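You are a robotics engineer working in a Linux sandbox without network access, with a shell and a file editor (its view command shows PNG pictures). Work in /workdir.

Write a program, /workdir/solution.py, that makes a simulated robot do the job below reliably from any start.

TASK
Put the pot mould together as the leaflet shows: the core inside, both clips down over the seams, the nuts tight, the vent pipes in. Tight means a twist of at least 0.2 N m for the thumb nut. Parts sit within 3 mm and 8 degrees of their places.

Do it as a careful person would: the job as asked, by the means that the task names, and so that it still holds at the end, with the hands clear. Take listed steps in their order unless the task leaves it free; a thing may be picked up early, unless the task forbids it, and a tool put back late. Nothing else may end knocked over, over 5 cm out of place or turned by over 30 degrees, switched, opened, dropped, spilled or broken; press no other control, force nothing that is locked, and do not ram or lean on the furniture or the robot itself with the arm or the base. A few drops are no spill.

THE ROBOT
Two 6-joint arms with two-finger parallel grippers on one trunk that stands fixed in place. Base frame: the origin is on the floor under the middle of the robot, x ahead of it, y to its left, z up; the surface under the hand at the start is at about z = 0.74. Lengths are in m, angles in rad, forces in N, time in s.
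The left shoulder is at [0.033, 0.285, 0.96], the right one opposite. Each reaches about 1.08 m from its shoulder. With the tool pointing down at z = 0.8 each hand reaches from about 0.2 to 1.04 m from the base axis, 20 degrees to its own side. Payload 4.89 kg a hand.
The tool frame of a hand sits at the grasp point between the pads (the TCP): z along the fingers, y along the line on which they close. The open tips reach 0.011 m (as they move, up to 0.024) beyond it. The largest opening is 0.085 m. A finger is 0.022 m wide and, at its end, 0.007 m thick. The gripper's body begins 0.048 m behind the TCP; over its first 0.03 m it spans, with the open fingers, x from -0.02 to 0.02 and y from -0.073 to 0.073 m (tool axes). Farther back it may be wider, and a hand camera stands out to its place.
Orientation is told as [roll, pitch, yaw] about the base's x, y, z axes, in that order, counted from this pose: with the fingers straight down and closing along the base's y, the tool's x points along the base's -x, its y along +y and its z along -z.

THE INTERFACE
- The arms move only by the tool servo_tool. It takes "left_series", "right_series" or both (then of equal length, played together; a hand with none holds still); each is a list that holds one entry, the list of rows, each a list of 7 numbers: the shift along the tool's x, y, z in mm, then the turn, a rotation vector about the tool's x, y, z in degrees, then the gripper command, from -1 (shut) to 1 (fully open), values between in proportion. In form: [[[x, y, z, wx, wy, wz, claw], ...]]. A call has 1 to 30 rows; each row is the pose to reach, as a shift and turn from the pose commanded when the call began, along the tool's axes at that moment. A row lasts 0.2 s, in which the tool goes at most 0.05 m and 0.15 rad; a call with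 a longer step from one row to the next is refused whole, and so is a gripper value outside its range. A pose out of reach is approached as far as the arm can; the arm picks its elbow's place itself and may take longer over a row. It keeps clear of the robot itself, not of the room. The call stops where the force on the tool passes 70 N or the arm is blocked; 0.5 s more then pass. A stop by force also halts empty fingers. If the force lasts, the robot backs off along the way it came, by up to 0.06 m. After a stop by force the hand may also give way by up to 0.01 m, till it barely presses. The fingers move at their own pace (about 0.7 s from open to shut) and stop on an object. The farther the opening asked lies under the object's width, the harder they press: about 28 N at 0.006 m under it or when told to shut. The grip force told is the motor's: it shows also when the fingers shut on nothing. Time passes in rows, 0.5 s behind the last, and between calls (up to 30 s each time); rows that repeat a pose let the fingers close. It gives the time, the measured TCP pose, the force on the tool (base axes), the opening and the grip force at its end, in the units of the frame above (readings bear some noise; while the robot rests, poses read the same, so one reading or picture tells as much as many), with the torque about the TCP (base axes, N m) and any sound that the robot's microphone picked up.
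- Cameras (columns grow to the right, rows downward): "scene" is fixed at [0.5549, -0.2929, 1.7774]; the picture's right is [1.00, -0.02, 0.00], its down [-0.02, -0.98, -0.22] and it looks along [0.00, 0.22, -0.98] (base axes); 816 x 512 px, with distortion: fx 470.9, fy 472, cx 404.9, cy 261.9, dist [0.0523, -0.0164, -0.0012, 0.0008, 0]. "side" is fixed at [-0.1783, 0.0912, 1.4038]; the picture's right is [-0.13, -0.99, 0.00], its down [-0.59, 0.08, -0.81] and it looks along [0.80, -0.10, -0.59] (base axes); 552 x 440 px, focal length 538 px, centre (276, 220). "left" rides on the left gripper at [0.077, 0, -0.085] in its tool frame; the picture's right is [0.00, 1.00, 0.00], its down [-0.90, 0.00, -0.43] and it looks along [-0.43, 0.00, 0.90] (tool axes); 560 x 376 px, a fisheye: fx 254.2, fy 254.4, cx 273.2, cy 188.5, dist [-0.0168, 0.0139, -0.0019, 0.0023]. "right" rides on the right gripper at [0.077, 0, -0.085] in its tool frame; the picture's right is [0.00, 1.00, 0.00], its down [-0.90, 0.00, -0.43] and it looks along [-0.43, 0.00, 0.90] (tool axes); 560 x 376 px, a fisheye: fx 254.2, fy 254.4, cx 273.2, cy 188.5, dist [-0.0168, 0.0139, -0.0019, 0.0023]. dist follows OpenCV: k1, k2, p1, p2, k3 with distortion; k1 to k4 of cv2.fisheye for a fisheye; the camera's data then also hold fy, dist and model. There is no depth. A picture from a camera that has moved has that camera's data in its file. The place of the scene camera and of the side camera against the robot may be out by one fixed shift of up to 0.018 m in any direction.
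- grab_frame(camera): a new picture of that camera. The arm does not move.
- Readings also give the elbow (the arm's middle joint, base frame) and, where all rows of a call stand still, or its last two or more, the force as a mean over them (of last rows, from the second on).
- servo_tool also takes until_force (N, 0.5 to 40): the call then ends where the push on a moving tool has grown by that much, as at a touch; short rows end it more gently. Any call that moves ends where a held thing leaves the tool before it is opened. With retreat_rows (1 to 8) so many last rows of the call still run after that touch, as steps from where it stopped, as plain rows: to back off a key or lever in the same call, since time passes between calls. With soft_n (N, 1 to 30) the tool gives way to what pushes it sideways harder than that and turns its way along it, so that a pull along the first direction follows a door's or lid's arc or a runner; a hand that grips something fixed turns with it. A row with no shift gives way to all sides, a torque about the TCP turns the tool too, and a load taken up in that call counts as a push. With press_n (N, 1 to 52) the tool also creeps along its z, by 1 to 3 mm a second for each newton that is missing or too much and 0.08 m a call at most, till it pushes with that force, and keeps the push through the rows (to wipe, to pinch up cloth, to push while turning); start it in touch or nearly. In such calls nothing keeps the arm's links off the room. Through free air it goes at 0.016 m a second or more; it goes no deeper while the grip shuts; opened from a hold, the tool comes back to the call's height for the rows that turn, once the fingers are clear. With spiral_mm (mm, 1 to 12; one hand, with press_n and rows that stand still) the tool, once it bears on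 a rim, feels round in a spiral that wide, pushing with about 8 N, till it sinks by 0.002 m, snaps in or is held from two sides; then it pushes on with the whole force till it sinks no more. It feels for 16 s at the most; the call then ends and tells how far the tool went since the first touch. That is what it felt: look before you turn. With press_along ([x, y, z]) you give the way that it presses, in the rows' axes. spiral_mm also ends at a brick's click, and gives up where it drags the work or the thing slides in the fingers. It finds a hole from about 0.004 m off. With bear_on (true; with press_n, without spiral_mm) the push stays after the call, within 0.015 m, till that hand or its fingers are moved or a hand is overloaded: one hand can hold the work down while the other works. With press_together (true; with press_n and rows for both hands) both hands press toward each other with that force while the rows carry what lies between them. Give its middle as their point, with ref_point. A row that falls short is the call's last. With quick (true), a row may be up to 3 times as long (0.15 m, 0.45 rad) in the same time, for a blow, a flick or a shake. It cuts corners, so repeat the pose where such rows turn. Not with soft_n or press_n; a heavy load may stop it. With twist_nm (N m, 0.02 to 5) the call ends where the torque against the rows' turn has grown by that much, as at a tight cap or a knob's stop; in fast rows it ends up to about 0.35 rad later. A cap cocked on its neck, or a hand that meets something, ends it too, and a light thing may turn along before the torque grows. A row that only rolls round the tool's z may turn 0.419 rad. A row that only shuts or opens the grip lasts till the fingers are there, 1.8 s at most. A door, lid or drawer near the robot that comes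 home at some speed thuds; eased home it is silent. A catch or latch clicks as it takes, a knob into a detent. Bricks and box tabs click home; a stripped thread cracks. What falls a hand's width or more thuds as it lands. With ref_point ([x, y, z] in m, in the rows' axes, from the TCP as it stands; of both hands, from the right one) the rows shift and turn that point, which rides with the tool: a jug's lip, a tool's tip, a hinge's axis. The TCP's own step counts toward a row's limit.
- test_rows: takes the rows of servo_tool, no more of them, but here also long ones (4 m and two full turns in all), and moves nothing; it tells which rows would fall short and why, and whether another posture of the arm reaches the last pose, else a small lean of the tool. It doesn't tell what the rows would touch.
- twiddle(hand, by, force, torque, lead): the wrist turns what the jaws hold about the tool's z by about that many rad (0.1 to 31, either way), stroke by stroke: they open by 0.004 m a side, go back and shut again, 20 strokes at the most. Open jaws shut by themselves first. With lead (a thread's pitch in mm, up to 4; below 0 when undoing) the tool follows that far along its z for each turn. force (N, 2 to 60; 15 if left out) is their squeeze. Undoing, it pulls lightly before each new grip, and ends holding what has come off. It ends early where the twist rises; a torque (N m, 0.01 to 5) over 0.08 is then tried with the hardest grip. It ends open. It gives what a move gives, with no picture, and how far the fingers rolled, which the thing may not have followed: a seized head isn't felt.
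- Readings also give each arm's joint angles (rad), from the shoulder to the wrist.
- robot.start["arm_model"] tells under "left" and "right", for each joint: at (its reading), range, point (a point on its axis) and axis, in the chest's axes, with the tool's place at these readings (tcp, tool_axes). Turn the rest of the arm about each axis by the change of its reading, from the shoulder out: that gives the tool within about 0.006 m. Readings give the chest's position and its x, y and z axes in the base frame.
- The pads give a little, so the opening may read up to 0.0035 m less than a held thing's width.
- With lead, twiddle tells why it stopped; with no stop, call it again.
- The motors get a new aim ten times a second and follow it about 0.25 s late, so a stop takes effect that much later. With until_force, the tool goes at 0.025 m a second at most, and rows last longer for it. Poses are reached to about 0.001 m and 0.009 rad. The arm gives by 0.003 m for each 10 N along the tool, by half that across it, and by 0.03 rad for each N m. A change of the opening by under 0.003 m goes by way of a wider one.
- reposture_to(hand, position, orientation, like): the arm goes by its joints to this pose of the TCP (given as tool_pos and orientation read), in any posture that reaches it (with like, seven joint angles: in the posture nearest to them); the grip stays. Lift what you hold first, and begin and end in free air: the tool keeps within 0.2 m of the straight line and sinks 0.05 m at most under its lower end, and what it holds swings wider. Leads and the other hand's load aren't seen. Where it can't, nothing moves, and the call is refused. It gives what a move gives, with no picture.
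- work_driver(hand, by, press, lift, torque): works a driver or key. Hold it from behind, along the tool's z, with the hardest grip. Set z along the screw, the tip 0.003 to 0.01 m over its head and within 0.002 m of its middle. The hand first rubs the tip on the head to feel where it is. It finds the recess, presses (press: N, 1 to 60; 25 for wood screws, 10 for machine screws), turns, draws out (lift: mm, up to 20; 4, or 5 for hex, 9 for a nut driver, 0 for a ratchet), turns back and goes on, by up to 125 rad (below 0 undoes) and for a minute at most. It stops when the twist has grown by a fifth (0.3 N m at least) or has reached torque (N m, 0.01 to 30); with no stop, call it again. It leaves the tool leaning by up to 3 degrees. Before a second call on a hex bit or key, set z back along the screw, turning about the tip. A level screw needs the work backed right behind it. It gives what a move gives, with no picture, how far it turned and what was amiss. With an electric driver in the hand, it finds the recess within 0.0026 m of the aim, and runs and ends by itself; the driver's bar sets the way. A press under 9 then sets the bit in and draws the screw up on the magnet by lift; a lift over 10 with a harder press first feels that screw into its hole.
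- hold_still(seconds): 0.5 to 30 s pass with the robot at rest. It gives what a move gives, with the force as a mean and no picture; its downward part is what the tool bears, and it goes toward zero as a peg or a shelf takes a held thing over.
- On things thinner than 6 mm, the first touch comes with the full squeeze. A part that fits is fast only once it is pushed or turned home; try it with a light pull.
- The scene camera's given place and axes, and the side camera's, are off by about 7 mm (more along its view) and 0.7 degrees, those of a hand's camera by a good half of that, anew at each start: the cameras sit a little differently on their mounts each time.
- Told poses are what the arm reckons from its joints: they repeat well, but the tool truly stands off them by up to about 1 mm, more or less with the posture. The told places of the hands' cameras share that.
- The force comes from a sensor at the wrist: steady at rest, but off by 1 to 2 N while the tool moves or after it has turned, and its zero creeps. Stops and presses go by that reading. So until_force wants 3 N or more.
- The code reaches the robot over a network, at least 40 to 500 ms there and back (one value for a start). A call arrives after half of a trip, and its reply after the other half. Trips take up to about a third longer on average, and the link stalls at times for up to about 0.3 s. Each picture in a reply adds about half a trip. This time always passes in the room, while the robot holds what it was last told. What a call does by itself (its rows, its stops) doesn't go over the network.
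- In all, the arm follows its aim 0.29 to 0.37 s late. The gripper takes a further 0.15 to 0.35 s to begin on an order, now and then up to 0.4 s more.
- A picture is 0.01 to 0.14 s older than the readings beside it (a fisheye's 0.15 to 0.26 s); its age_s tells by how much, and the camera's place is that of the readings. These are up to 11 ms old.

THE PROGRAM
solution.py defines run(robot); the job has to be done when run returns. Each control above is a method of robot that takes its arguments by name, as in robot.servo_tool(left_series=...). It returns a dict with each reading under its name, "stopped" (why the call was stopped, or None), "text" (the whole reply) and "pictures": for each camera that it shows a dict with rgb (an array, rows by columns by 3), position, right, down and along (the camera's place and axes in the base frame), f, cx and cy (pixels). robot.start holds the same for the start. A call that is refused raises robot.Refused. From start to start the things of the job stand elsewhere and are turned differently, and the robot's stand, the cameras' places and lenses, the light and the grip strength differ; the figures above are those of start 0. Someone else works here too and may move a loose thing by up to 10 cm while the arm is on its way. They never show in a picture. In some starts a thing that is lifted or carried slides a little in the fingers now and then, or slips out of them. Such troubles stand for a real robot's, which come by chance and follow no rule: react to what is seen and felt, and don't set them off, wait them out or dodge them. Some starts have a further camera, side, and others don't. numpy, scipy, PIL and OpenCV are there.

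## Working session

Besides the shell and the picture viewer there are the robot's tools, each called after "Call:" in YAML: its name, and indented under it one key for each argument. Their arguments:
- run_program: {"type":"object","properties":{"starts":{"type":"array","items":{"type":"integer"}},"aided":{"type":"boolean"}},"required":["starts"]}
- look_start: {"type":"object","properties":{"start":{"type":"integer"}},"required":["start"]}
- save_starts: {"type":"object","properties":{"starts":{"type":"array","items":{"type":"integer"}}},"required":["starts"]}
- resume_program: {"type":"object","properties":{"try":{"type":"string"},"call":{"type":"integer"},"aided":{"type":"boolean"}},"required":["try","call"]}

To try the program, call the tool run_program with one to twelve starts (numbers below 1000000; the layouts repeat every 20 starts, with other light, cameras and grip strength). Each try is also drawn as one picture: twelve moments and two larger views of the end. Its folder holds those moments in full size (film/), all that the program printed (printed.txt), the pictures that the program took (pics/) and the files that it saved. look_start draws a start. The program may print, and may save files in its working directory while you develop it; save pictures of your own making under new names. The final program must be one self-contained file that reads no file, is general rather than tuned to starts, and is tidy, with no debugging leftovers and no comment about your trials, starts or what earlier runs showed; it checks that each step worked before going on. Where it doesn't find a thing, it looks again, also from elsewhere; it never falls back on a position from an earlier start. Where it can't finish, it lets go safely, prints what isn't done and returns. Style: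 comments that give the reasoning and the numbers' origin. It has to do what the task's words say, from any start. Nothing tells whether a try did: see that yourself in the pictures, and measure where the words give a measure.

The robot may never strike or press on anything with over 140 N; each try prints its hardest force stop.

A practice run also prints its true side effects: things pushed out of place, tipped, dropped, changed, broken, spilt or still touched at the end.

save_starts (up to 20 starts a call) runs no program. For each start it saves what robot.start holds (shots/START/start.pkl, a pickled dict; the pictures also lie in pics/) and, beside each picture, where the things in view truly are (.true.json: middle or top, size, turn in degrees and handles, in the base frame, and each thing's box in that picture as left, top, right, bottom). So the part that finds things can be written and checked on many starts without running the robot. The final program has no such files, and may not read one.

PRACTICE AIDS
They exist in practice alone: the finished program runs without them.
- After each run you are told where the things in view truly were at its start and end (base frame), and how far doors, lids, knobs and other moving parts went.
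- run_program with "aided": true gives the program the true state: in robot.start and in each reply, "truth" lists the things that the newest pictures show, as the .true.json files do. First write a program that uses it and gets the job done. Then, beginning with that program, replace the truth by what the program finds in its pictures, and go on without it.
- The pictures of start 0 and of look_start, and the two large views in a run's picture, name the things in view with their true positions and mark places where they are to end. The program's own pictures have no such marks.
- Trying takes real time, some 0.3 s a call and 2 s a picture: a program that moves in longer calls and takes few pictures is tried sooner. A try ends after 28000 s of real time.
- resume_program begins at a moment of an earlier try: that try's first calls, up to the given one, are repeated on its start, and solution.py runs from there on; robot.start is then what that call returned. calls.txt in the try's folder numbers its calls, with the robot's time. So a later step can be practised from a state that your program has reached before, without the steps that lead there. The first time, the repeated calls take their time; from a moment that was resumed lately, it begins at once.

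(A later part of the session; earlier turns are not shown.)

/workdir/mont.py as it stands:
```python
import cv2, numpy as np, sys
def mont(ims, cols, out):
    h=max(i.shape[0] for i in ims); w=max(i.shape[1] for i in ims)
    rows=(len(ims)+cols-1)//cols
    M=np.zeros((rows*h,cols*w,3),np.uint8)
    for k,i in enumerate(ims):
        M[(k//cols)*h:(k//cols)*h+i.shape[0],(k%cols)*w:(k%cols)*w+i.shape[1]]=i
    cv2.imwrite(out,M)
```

View /workdir/v/sc0.png

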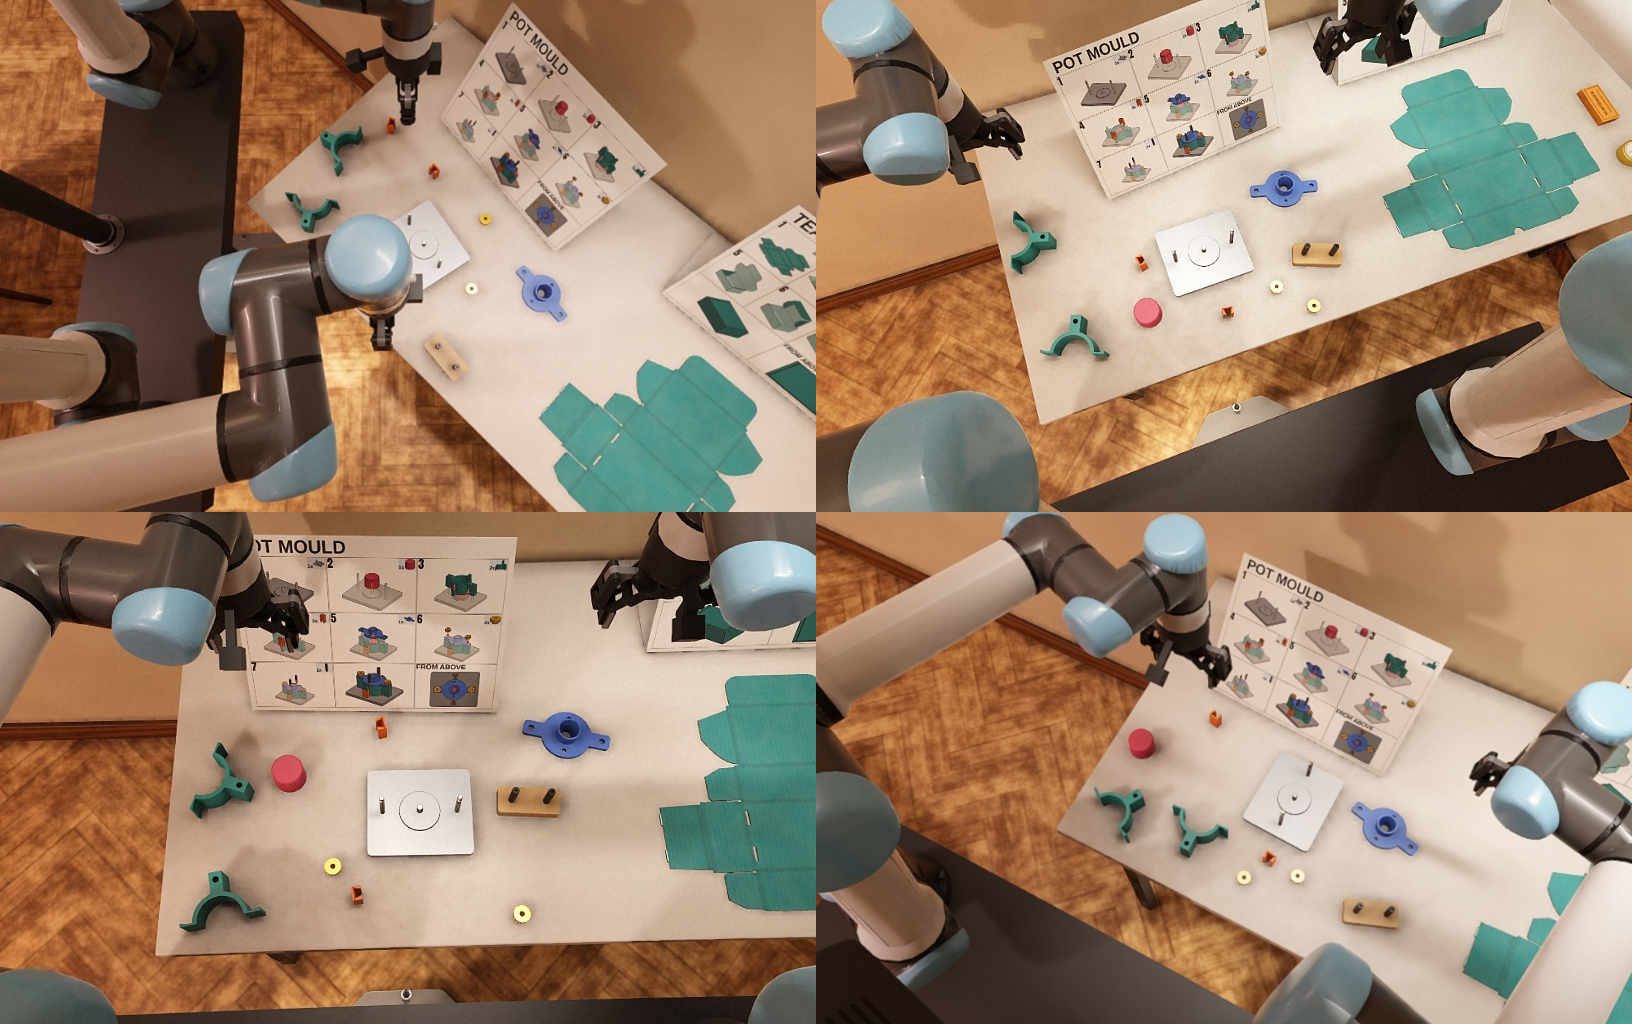

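View /workdir/v/sc4.png

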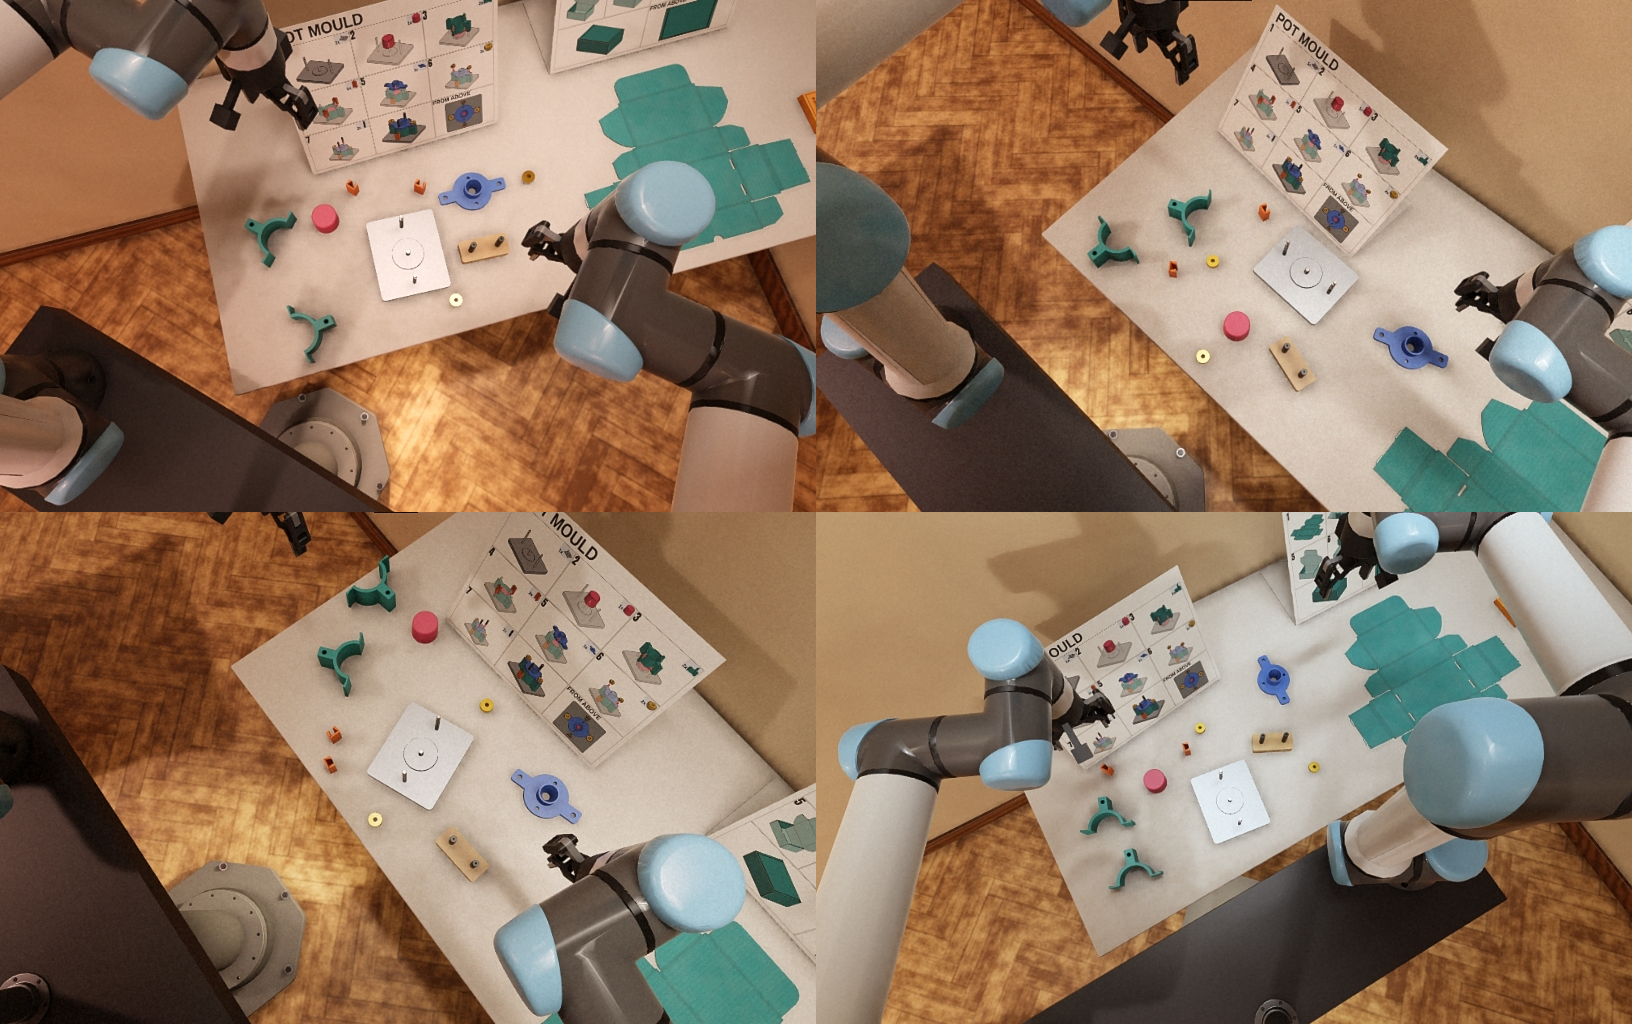

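View /workdir/v/sc8.png

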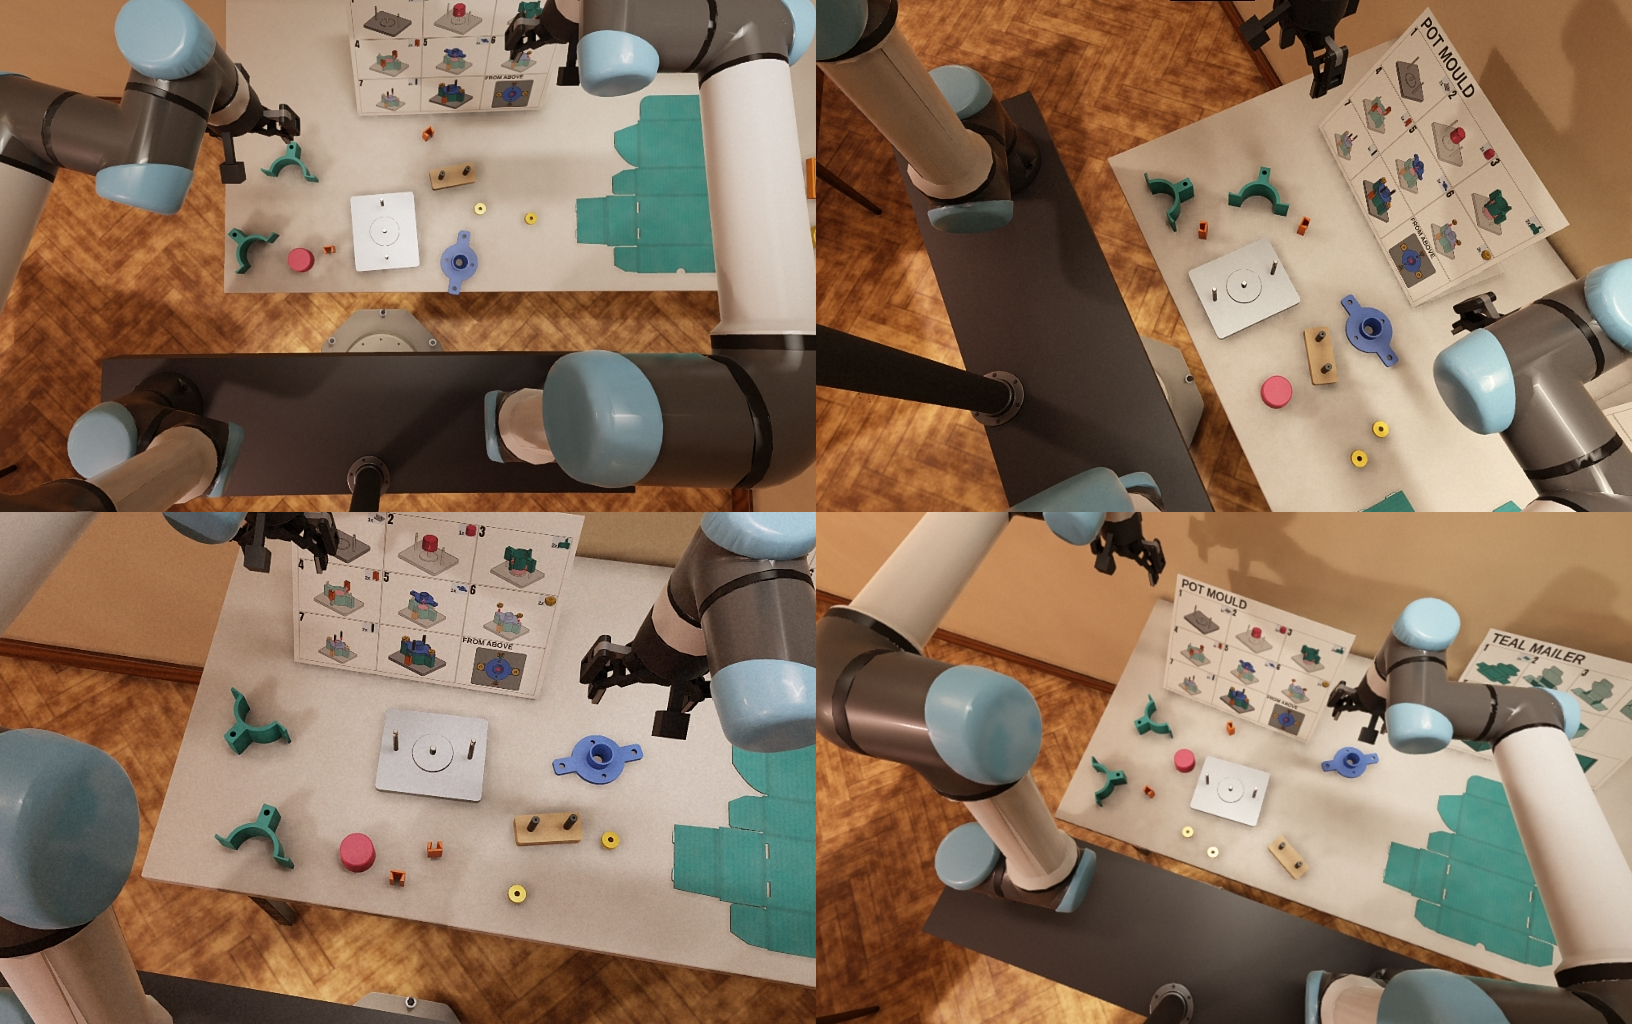

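```bash
cd /workdir; cat > solution.py <<'E'
import numpy as np, pickle, os, time, sys
from scipy.spatial.transform import Rotation as Rot
R0=np.diag([-1.,1,-1])
def Rz(a): return Rot.from_euler('z',a).as_matrix()
def Ry(a): return Rot.from_euler('y',a).as_matrix()
CAMP=np.array([0.077,0,-0.085])
class Arm:
    def __init__(s,robot,name,st):
        s.r=robot; s.n=name; s.st=st; s.claw=1
    def pose(s):
        d=s.st['last']
        return np.array(d[s.n+'_tool_pos']), Rot.from_euler('xyz',d[s.n+'_orientation']).as_matrix()@R0
    def move(s,p,R):
        p0,Rc=s.pose()
        d=Rc.T@(p-p0); w=Rot.from_matrix(Rc.T@R).as_rotvec()
        n=int(max(np.linalg.norm(d)/0.04,np.linalg.norm(w)/0.14))+1
        rows=[list(d*1000*k/n)+list(np.degrees(w)*k/n)+[s.claw] for k in range(1,n+1)]
        rows+= [rows[-1]]*2
        t=time.time()
        s.st['last']=s.r.servo_tool(**{s.n+'_series':[rows]})
        p1,R1=s.pose()
        print('move',np.round(p,3),'err',np.round((p1-p)*1000,2),np.round(Rot.from_matrix(R1@R.T).as_rotvec()*1000,1),s.st['last']['stopped'],list(s.st['last']['pictures']),round(time.time()-t,2))
def run(robot):
    print(os.getcwd(), os.listdir('.'), os.path.exists('/workdir/mont.py'), dir(robot))
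    st={'last':robot.start}
    L=Arm(robot,'left',st); Rr=Arm(robot,'right',st)
    T={}
    for t in robot.start['truth']: T.setdefault(t['name'],[]).append(t)
    log=[]
    def snap(a,tag):
        t=time.time()
        d=robot.grab_frame(camera=a.n)
        if not log: print(d['text'], d.keys())
        log.append(dict(tag=tag,hand=a.n,pose=a.pose(),pic=d['pictures'][a.n],truth=d.get('truth')))
        print('snap',tag,round(time.time()-t,2))
    def view(a,target,yaw,dist,tag,pitch=0):
        R=Rz(yaw)@Ry(pitch)@R0
        along=R@np.array([-0.43,0,0.903])
        p=np.array(target)-along*dist-R@CAMP
        a.move(p,R); snap(a,tag)
    Rr.move(np.array([0.45,-0.5,1.05]),R0)
    print(st['last']['text'])
    lf=np.array(T['leaflet'][0]['centre'])
    L.move(np.array([0.45,0.1,1.05]),R0)
    for dy in (0.1,-0.1):
      for dz in (0.05,-0.04):
        view(L,lf+[dz*0.7,dy,dz],0,0.2,'leaf',pitch=-0.45)
    L.move(np.array([0.45,0.1,1.05]),R0)
    for name,idx,ds in (('mould base',0,0.23),('mould half',0,0.18),('mould core',0,0.18),('seam clip',0,0.16),('thumb nut',0,0.15)):
        c=np.array(T[name][idx]['centre'])
        for yaw in (-1.6,0,1.6):
            view(L,c,yaw,ds,name)
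        L.move(L.pose()[0]+[0,0,0.05],R0)
    L.move(np.array([0.45,0.4,1.05]),R0)
    for name,idx,ds in (('pouring plate',0,0.18),('pipe rack',0,0.2)):
        c=np.array(T[name][idx]['centre'])
        for yaw in (-1.6,0,1.6):
            view(Rr,c,yaw,ds,name)
        Rr.move(Rr.pose()[0]+[0,0,0.05],R0)
    pickle.dump(log,open('log.pkl','wb'))
E
```

```text
(no output)
```

Call:
run_program:
  starts: [2]
  aided: true

```text
start 2: the program ran to its end; ended at 124 s after 61 calls; force stops 0; side effects: none; picture: runs/002_start2/film.png
truly, at the start (base frame, m): mould base middle [0.459, -0.028, 0.781], turned -91.0 degrees; mould core middle [0.528, 0.184, 0.759], turned 0.0 degrees; mould half middle [0.326, 0.279, 0.765], turned 11.0 degrees; seam clip middle [0.605, 0.031, 0.76], turned -168.0 degrees; mould half middle [0.506, 0.279, 0.765], turned -108.0 degrees; seam clip middle [0.325, 0.073, 0.76], turned 9.0 degrees; pouring plate middle [0.59, -0.282, 0.755], turned 76.0 degrees; vent pipe middle [0.473, -0.177, 0.778], turned 86.0 degrees; vent pipe middle [0.469, -0.233, 0.778], turned 86.0 degrees; thumb nut middle [0.372, 0.112, 0.747], turned -48.0 degrees; thumb nut middle [0.29, -0.179, 0.747], turned -114.0 degrees; leaflet middle [0.739, 0.038, 0.873], turned -92.0 degrees; pipe rack middle [0.471, -0.205, 0.75], turned -94.0 degrees; teal mailer left inner wall middle [0.407, -0.451, 0.741], turned to 0.0 degrees (shut 90.0, open 0.0); teal mailer left lid wing middle [0.582, -0.54, 0.741], turned to 0.0 degrees (shut 90.0, open 0.0); teal mailer left back ear middle [0.494, -0.53, 0.741], turned to 0.0 degrees (shut 90.0, open 0.0)
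truly, at the end (base frame, m): mould base middle [0.459, -0.028, 0.781], turned -91.0 degrees; mould core middle [0.528, 0.184, 0.759], turned 0.0 degrees; mould half middle [0.326, 0.279, 0.765], turned 11.0 degrees; seam clip middle [0.605, 0.031, 0.76], turned -168.0 degrees; mould half middle [0.506, 0.279, 0.765], turned -108.0 degrees; seam clip middle [0.325, 0.073, 0.76], turned 9.0 degrees; pouring plate middle [0.59, -0.282, 0.755], turned 76.0 degrees; vent pipe middle [0.473, -0.177, 0.778], turned 86.0 degrees; vent pipe middle [0.469, -0.233, 0.778], turned 86.0 degrees; thumb nut middle [0.372, 0.112, 0.747], turned -48.0 degrees; thumb nut middle [0.29, -0.179, 0.747], turned -114.0 degrees; pipe rack middle [0.471, -0.205, 0.75], turned -94.0 degrees; teal mailer left inner wall middle [0.407, -0.451, 0.741], turned to 0.0 degrees (shut 90.0, open 0.0); teal mailer left wall top middle [0.407, -0.485, 0.741], turned to 0.0 degrees (shut 90.0, open 0.0); teal mailer left outer wall middle [0.407, -0.52, 0.741], turned to 0.0 degrees (shut 90.0, open 0.0); teal mailer left back ear middle [0.494, -0.53, 0.741], turned to 0.0 degrees (shut 90.0, open 0.0)
truly, parts that move: teal mailer left inner wall turns from 90 (shut) to 0 (open) degrees: 0 at the start, 0 to 0 on the way, 0 at the end; teal mailer left lid wing turns from 90 (shut) to 0 (open) degrees: 0 at the start, 0 to 0 on the way, 0 at the end; teal mailer left back ear turns from 90 (shut) to 0 (open) degrees: 0 at the start, 0 to 0 on the way, 0 at the end; teal mailer left wall top turns from 90 (shut) to 0 (open) degrees: 0 at the start, 0 to 0 on the way, 0 at the end; teal mailer left outer wall turns from 90 (shut) to 0 (open) degrees: 0 at the start, 0 to 0 on the way, 0 at the end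; teal mailer left front ear turns from 90 (shut) to 0 (open) degrees: -0 at the start, -0 to -0 on the way, -0 at the end
 [ 3. -2. -5.] None [] 2.69
snap mould base 1.33
move [ 0.46  -0.05   0.904] err [ 0.66 -0.11  0.11] [-0.1  2.   1. ] None [] 2.26
snap mould base 2.09
move [ 0.46  -0.05   0.954] err [-0.4  0.3  0.4] [-4. -0.  5.] None [] 2.4
move [0.326 0.279 0.843] err [ 0.89  0.5  -0.24] [-0.1 -2.   0. ] None [] 2.62
snap mould half 1.67
move [0.326 0.279 0.843] err [ 0.3   0.5  -0.54] [ 4. -2. -7.] None [] 1.98
snap mould half 1.21
move [0.326 0.279 0.843] err [-0.01  0.1  -0.04] [-2.  -0.1  6. ] None [] 2.4
snap mould half 1.96
move [0.326 0.279 0.893] err [ 0.3 -0.5 -0. ] [-4.  0. -2.] None [] 2.07
move [0.528 0.184 0.837] err [-0.61  0.5  -0.44] [ 5.  -0.1  3. ] None [] 3.09
snap mould core 1.8
move [0.528 0.184 0.837] err [ 0.4  -0.2   0.06] [ 0.  2. -5.] None [] 2.77
snap mould core 1.35
move [0.528 0.184 0.837] err [0.09 0.2  0.16] [ 0.  0. -1.] None [] 2.81
snap mould core 1.84
move [0.528 0.184 0.887] err [-0.5  0.3  0.2] [-4. -1.  1.] None [] 2.06
move [0.605 0.023 0.819] err [ 0.24 -0.1  -0.58] [-0.1 -4.   1. ] None [] 2.16
snap seam clip 1.84
move [0.613 0.031 0.819] err [ 0.5  -0.1  -0.48] [ 2.  2. -2.] None [] 2.28
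snap seam clip 1.18
move [0.605 0.039 0.819] err [0.04 0.4  0.12] [-2.1  1.9  6. ] None [] 1.99
snap seam clip 1.9
move [0.605 0.04  0.87 ] err [-0.7  0.1  0.5] [4. 0. 0.] None [] 1.96
move [0.372 0.1   0.797] err [0.36 0.09 0.35] [-3.1 -3.9 -1. ] None [] 2.01
snap thumb nut 1.6
move [0.384 0.112 0.797] err [-0.1   0.1  -0.55] [ 2.  3. -0.] None [] 2.1
snap thumb nut 1.26
move [0.372 0.124 0.797] err [ 0.36 -0.19 -0.65] [-3.1  1.9 -1. ] None [] 2.19
snap thumb nut 1.81
move [0.372 0.124 0.847] err [-0.2 -0.1  0.6] [-2. -2. -0.] None [] 2.33
move [0.45 0.4  1.05] err [ 0.5 -0.9  1.2] [ 2.  3. -2.] None [] 1.84
move [ 0.59  -0.282  0.833] err [-0.21  0.2   0.16] [0. 0. 0.] None [] 2.88
snap pouring plate 1.21
move [ 0.59  -0.282  0.833] err [0.1  0.1  0.26] [ 3. -1.  2.] None [] 2.28
snap pouring plate 1.79
move [ 0.59  -0.282  0.833] err [-0.21  0.1  -0.34] [-2.  -0.1 -1. ] None [] 2.09
snap pouring plate 1.33
move [ 0.59  -0.282  0.882] err [ 0.2 -0.1  0.3] [-4. -2.  1.] None [] 2.23
move [ 0.471 -0.196  0.846] err [0.04 0.4  0.2 ] [ 2.1  1.9 -2. ] None [] 2.94
snap pipe rack 1.16
move [ 0.462 -0.205  0.846] err [ 0.4 -0.5  0.6] [4. 0. 0.] None [] 2.15
snap pipe rack 1.66
move [ 0.471 -0.214  0.846] err [-0.66  0.1  -0.4 ] [ 2.   0.1 -3. ] None [] 2.12
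snap pipe rack 1.17
move [ 0.471 -0.214  0.895] err [0.6 0.4 0. ] [-5. -0.  7.] None [] 2.19
```

```bash
cd /workdir; ls runs/002_start2 runs/002_start2/*/ | head -80; head -70 runs/002_start2/printed.txt | cut -c1-700; head -5 runs/002_start2/calls.txt | cut -c1-300
```

```text
runs/002_start2:
calls.txt
film
film.png
log.pkl
pics
printed.txt
solution.py

runs/002_start2/film/:
00_0s.png
01_14s.png
02_21s.png
03_36s.png
04_50s.png
05_58s.png
06_73s.png
07_80s.png
08_94s.png
09_109s.png
10_117s.png
11_124s.png

runs/002_start2/pics/:
000_left.json
000_left.png
000_right.json
000_right.png
000_scene.json
000_scene.png
000_side.json
000_side.png
005_left.json
005_left.png
007_left.json
007_left.png
009_left.json
009_left.png
012_left.json
012_left.png
016_left.json
016_left.png
018_left.json
018_left.png
021_left.json
021_left.png
025_left.json
025_left.png
027_left.json
027_left.png
030_left.json
030_left.png
034_left.json
034_left.png
036_left.json
036_left.png
039_left.json
039_left.png
043_left.json
043_left.png
045_left.json
045_left.png
048_left.json
048_left.png
052_left.json
052_left.png
054_left.json
054_left.png
057_left.json
057_left.png
062_right.json
062_right.png
065_right.json
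065_right.png
067_right.json
067_right.png
071_right.json
071_right.png
074_right.json
074_right.png
/workdir/runs/002_start2 ['.link', 'solution.py', 'printed.txt', 'pics'] True ['Refused', '__class__', '__delattr__', '__dict__', '__dir__', '__doc__', '__eq__', '__firstlineno__', '__format__', '__ge__', '__getattr__', '__getattribute__', '__getstate__', '__gt__', '__hash__', '__init__', '__init_subclass__', '__le__', '__lt__', '__module__', '__ne__', '__new__', '__reduce__', '__reduce_ex__', '__repr__', '__setattr__', '__sizeof__', '__static_attributes__', '__str__', '__subclasshook__', '__weakref__', '_answer', '_n', 'start']
move [ 0.45 -0.5   1.05] err [-0.4 -0.2 -0.3] [0. 0. 0.] None [] 2.03
time: 2.6
left_tool_pos: [0.5924, 0.1846, 1.0558]
left_orientation: [0.0, 0.0, 0.0]
left_force: [-0.1, -0.1, 0.2]
left_mean force: [0.03, -0.11, 0.38]
left_ft_torque: [0.01, -0.01, -0.01]
left_gripper_width: 0.0852
left_grasp_force: 0.1
left_joint angles: [0.185, 0.195, 0.0, 1.578, 1.773, 1.571, 0.185]
left_elbow: [0.14, 0.3979, 1.3771]
right_tool_pos: [0.4496, -0.5002, 1.0497]
right_orientation: [0.0, 0.0, 0.0]
right_force: [0.1, 0.3, -0.1]
right_mean force: [-0.4, -0.47, -0.29]
right_ft_torque: [-0.03, 0.03, -0.01]
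right_gripper_width: 0.0852
right_grasp_force: 0.0
right_joint angles: [-0.546, -0.262, 0.0, 2.035, 1.773, 1.569, -0.548]
right_elbow: [-0.03, -0.3571, 1.3711]
right joints allow a turn about the tool's z of: [3.491, -2.443]
chest position: [0.0001, 0.0003, 0.9599]
chest axes: [[1.0, 0.0, 0.0], [0.0, 1.0, 0.0], [0.0, 0.0, 1.0]]
move [0.45 0.1  1.05] err [ 0.1 -0.1  0.4] [0. 0. 2.] None [] 1.84
move [0.724 0.138 1.005] err [ 0.19 -0.1  -0.67] [ 3.6  1.  -0.3] None [] 1.92
taken dict_keys(['stopped', 'text', 'taken', 'truth', 'pictures'])
snap leaf 1.95
move [0.661 0.138 0.915] err [-0.01  0.2   0.63] [-4.5 -1.  -0.2] None [] 1.62
snap leaf 1.38
move [ 0.724 -0.062  1.005] err [-0.11 -0.8  -0.47] [-4.5 -1.  -0.2] None [] 1.69
snap leaf 1.21
move [ 0.661 -0.062  0.915] err [-0.41  0.4   0.43] [ 2.7 -2.  -0.7] None [] 1.71
snap leaf 1.75
move [0.45 0.1  1.05] err [ 0.4 -0.5  1.2] [ 0.  2. -2.] None [] 1.94
move [ 0.46  -0.006  0.904] err [ 0.26  0.41 -0.59] [3.1 3.9 3. ] None [] 2.37
snap mould base 1.82
move [ 0.437 -0.028  0.904] err [-0.5   0.1  -0.09] [ 3. -2. -5.] None [] 2.69
snap mould base 1.33
move [ 0.46  -0.05   0.904] err [ 0.66 -0.11  0.11] [-0.1  2.   1. ] None [] 2.26
snap mould base 2.09
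move [ 0.46  -0.05   0.954] err [-0.4  0.3  0.4] [-4. -0.  5.] None [] 2.4
move [0.326 0.279 0.843] err [ 0.89  0.5  -0.24] [-0.1 -2.   0. ] None [] 2.62
snap mould half 1.67
move [0.326 0.279 0.843] err [ 0.3   0.5  -0.54] [ 4. -2. -7.] None [] 1.98
snap mould half 1.21
move [0.326 0.279 0.843] err [-0.01  0.1  -0.04] [-2.  -0.1  6. ] None [] 2.4
snap mould half 1.96
move [0.326 0.279 0.893] err [ 0.3 -0.5 -0. ] [-4.  0. -2.] None [] 2.07
move [0.528 0.184 0.837] err [-0.61  0.5  -0.44] [ 5.  -0.1  3. ] None [] 3.09
snap mould core 1.8
move [0.528 0.184 0.837] err [ 0.4  -0.2   0.06] [ 0.  2. -5.] None [] 2.77
snap mould core 1.35
move [0.528 0.184 0.837] err [0.09 0.2  0.16] [ 0.  0. -1.] None [] 2.81
snap mould core 1.84
move [0.528 0.184 0.887] err [-0.5  0.3  0.2] [-4. -1.  1.] None [] 2.06
move [0.605 0.023 0.819] err [ 0.24 -0.1  -0.58] [-0.1 -4.   1. ] None [] 2.16
snap seam clip 1.84
move [0.613 0.031 0.819] err [ 0.5  -0.1  -0.48] [ 2.  2. -2.] None [] 2.28
snap seam clip 1.18
move [0.605 0.039 0.819] err [0.04 0.4  0.12] [-2.1  1.9  6. ] None [] 1.99
snap seam clip 1.9
move [0.605 0.04  0.87 ] err [-0.7  0.1  0.5] [4. 0. 0.] None [] 1.96
move [0.372 0.1   0.797] err [0.36 0.09 0.35] [-3.1 -3.9 -1. ] None [] 2.01
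snap thumb nut 1.6
move [0.384 0.112 0.797] err [-0.1   0.1  -0.55] [ 2.  3. -0.] None [] 2.1
snap thumb nut 1.26
move [0.372 0.124 0.797] err [ 0.36 -0.19 -0.65] [-3.1  1.9 -1. ] None [] 2.19
snap thumb nut 1.81
move [0.372 0.124 0.847] err [-0.2 -0.1  0.6] [-2. -2. -0.] None [] 2.33
1 2.6 s servo_tool
2 4.8 s servo_tool
3 7.5 s servo_tool
4 7.7 s grab_frame
5 9.5 s servo_tool
```

```bash
cd /workdir; python3 -c "
from mont import *
import pickle
L=pickle.load(open('runs/002_start2/log.pkl','rb'))
im=lambda e:e['pic']['rgb'][:,:,::-1]
mont([cv2.resize(im(e),None,fx=1.7,fy=1.7,interpolation=cv2.INTER_CUBIC) for e in L[:4]],2,'v/a.png')
def crop(e,w=110,k=2.5):
    return cv2.resize(im(e)[188-w:188+w,273-w:273+w],None,fx=k,fy=k,interpolation=cv2.INTER_CUBIC)
mont([crop(e,130,2.1) for e in L[4:10]],3,'v/b.png')
mont([crop(e,55,5) for e in L[10:19]],3,'v/c.png')
mont([crop(e,110,2.5) for e in L[19:]],3,'v/d.png')
print(L[5]['truth'])
"
```

```text
[{'name': 'mould base', 'centre': [0.459, -0.028, 0.781], 'size': [0.17, 0.144, 0.083], 'yaw': -91.0, 'tilt': 0, 'foot_top_z': [0.74, 0.823]}, {'name': 'mould core', 'centre': [0.528, 0.184, 0.759], 'size': [0.054, 0.054, 0.038], 'yaw': 0.0, 'tilt': 0, 'foot_top_z': [0.74, 0.778]}, {'name': 'mould half', 'centre': [0.326, 0.279, 0.765], 'size': [0.072, 0.118, 0.05], 'yaw': 11.0, 'tilt': 0, 'foot_top_z': [0.74, 0.79]}, {'name': 'seam clip', 'centre': [0.605, 0.031, 0.76], 'size': [0.022, 0.015, 0.04], 'yaw': -168.0, 'tilt': 0, 'foot_top_z': [0.74, 0.78]}, {'name': 'mould half', 'centre': [0.506, 0.279, 0.765], 'size': [0.072, 0.118, 0.05], 'yaw': -108.0, 'tilt': 0, 'foot_top_z': [0.74, 0.79]}, {'name': 'seam clip', 'centre': [0.325, 0.073, 0.76], 'size': [0.022, 0.015, 0.04], 'yaw': 9.0, 'tilt': 0, 'foot_top_z': [0.74, 0.78]}, {'name':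 'pouring plate', 'centre': [0.59, -0.282, 0.755], 'size': [0.146, 0.082, 0.03], 'yaw': 76.0, 'tilt': 0, 'foot_top_z': [0.74, 0.77]}, {'name': 'vent pipe', 'centre': [0.473, -0.177, 0.778], 'size': [0.012, 0.012, 0.053], 'yaw': 86.0, 'tilt': 0, 'foot_top_z': [0.752, 0.805]}, {'name': 'vent pipe', 'centre': [0.469, -0.233, 0.778], 'size': [0.012, 0.012, 0.053], 'yaw': 86.0, 'tilt': 0, 'foot_top_z': [0.752, 0.805]}, {'name': 'thumb nut', 'centre': [0.372, 0.112, 0.747], 'size': [0.027, 0.027, 0.015], 'yaw': -48.0, 'tilt': 0, 'foot_top_z': [0.74, 0.755]}, {'name': 'thumb nut', 'centre': [0.29, -0.179, 0.747], 'size': [0.027, 0.027, 0.015], 'yaw': -114.0, 'tilt': 0, 'foot_top_z': [0.74, 0.755]}, {'name': 'pipe rack', 'centre': [0.471, -0.205, 0.75], 'size': [0.1, 0.044, 0.02], 'yaw': -94.0, 'tilt': 0, 'foot_top_z': [0.74, 0.76]}, {'name': 'teal mailer left wall top', 'centre': [0.407, -0.485, 0.741], 'moves': 'turns', 'axis': [1.0, 0.0, 0.0], 'pivot': [0.407, -0.489, 0.741], 'now': 0.0, 'shut_open': [90.0, 0.0]}, {'name': 'teal mailer left outer wall', 'centre': [0.407, -0.52, 0.741], 'moves': 'turns', 'axis': [1.0, 0.0, 0.0], 'pivot': [0.407, -0.552, 0.741], 'now': 0.0, 'shut_open': [90.0, 0.0]}, {'name': 'leaflet', 'centre': [0.739, 0.038, 0.873], 'size': [0.42, 0.193, 0.265], 'yaw': -92.0, 'tilt': 0, 'foot_top_z': [0.74, 1.005]}, {'name': 'teal mailer left back ear', 'centre': [0.494, -0.53, 0.741], 'handles': [[0.49, -0.51, 0.741]], 'moves': 'turns', 'axis': [1.0, 0.0, 0.0], 'pivot': [0.496, -0.555, 0.741], 'now': 0.0, 'shut_open': [90.0, 0.0]}]
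```

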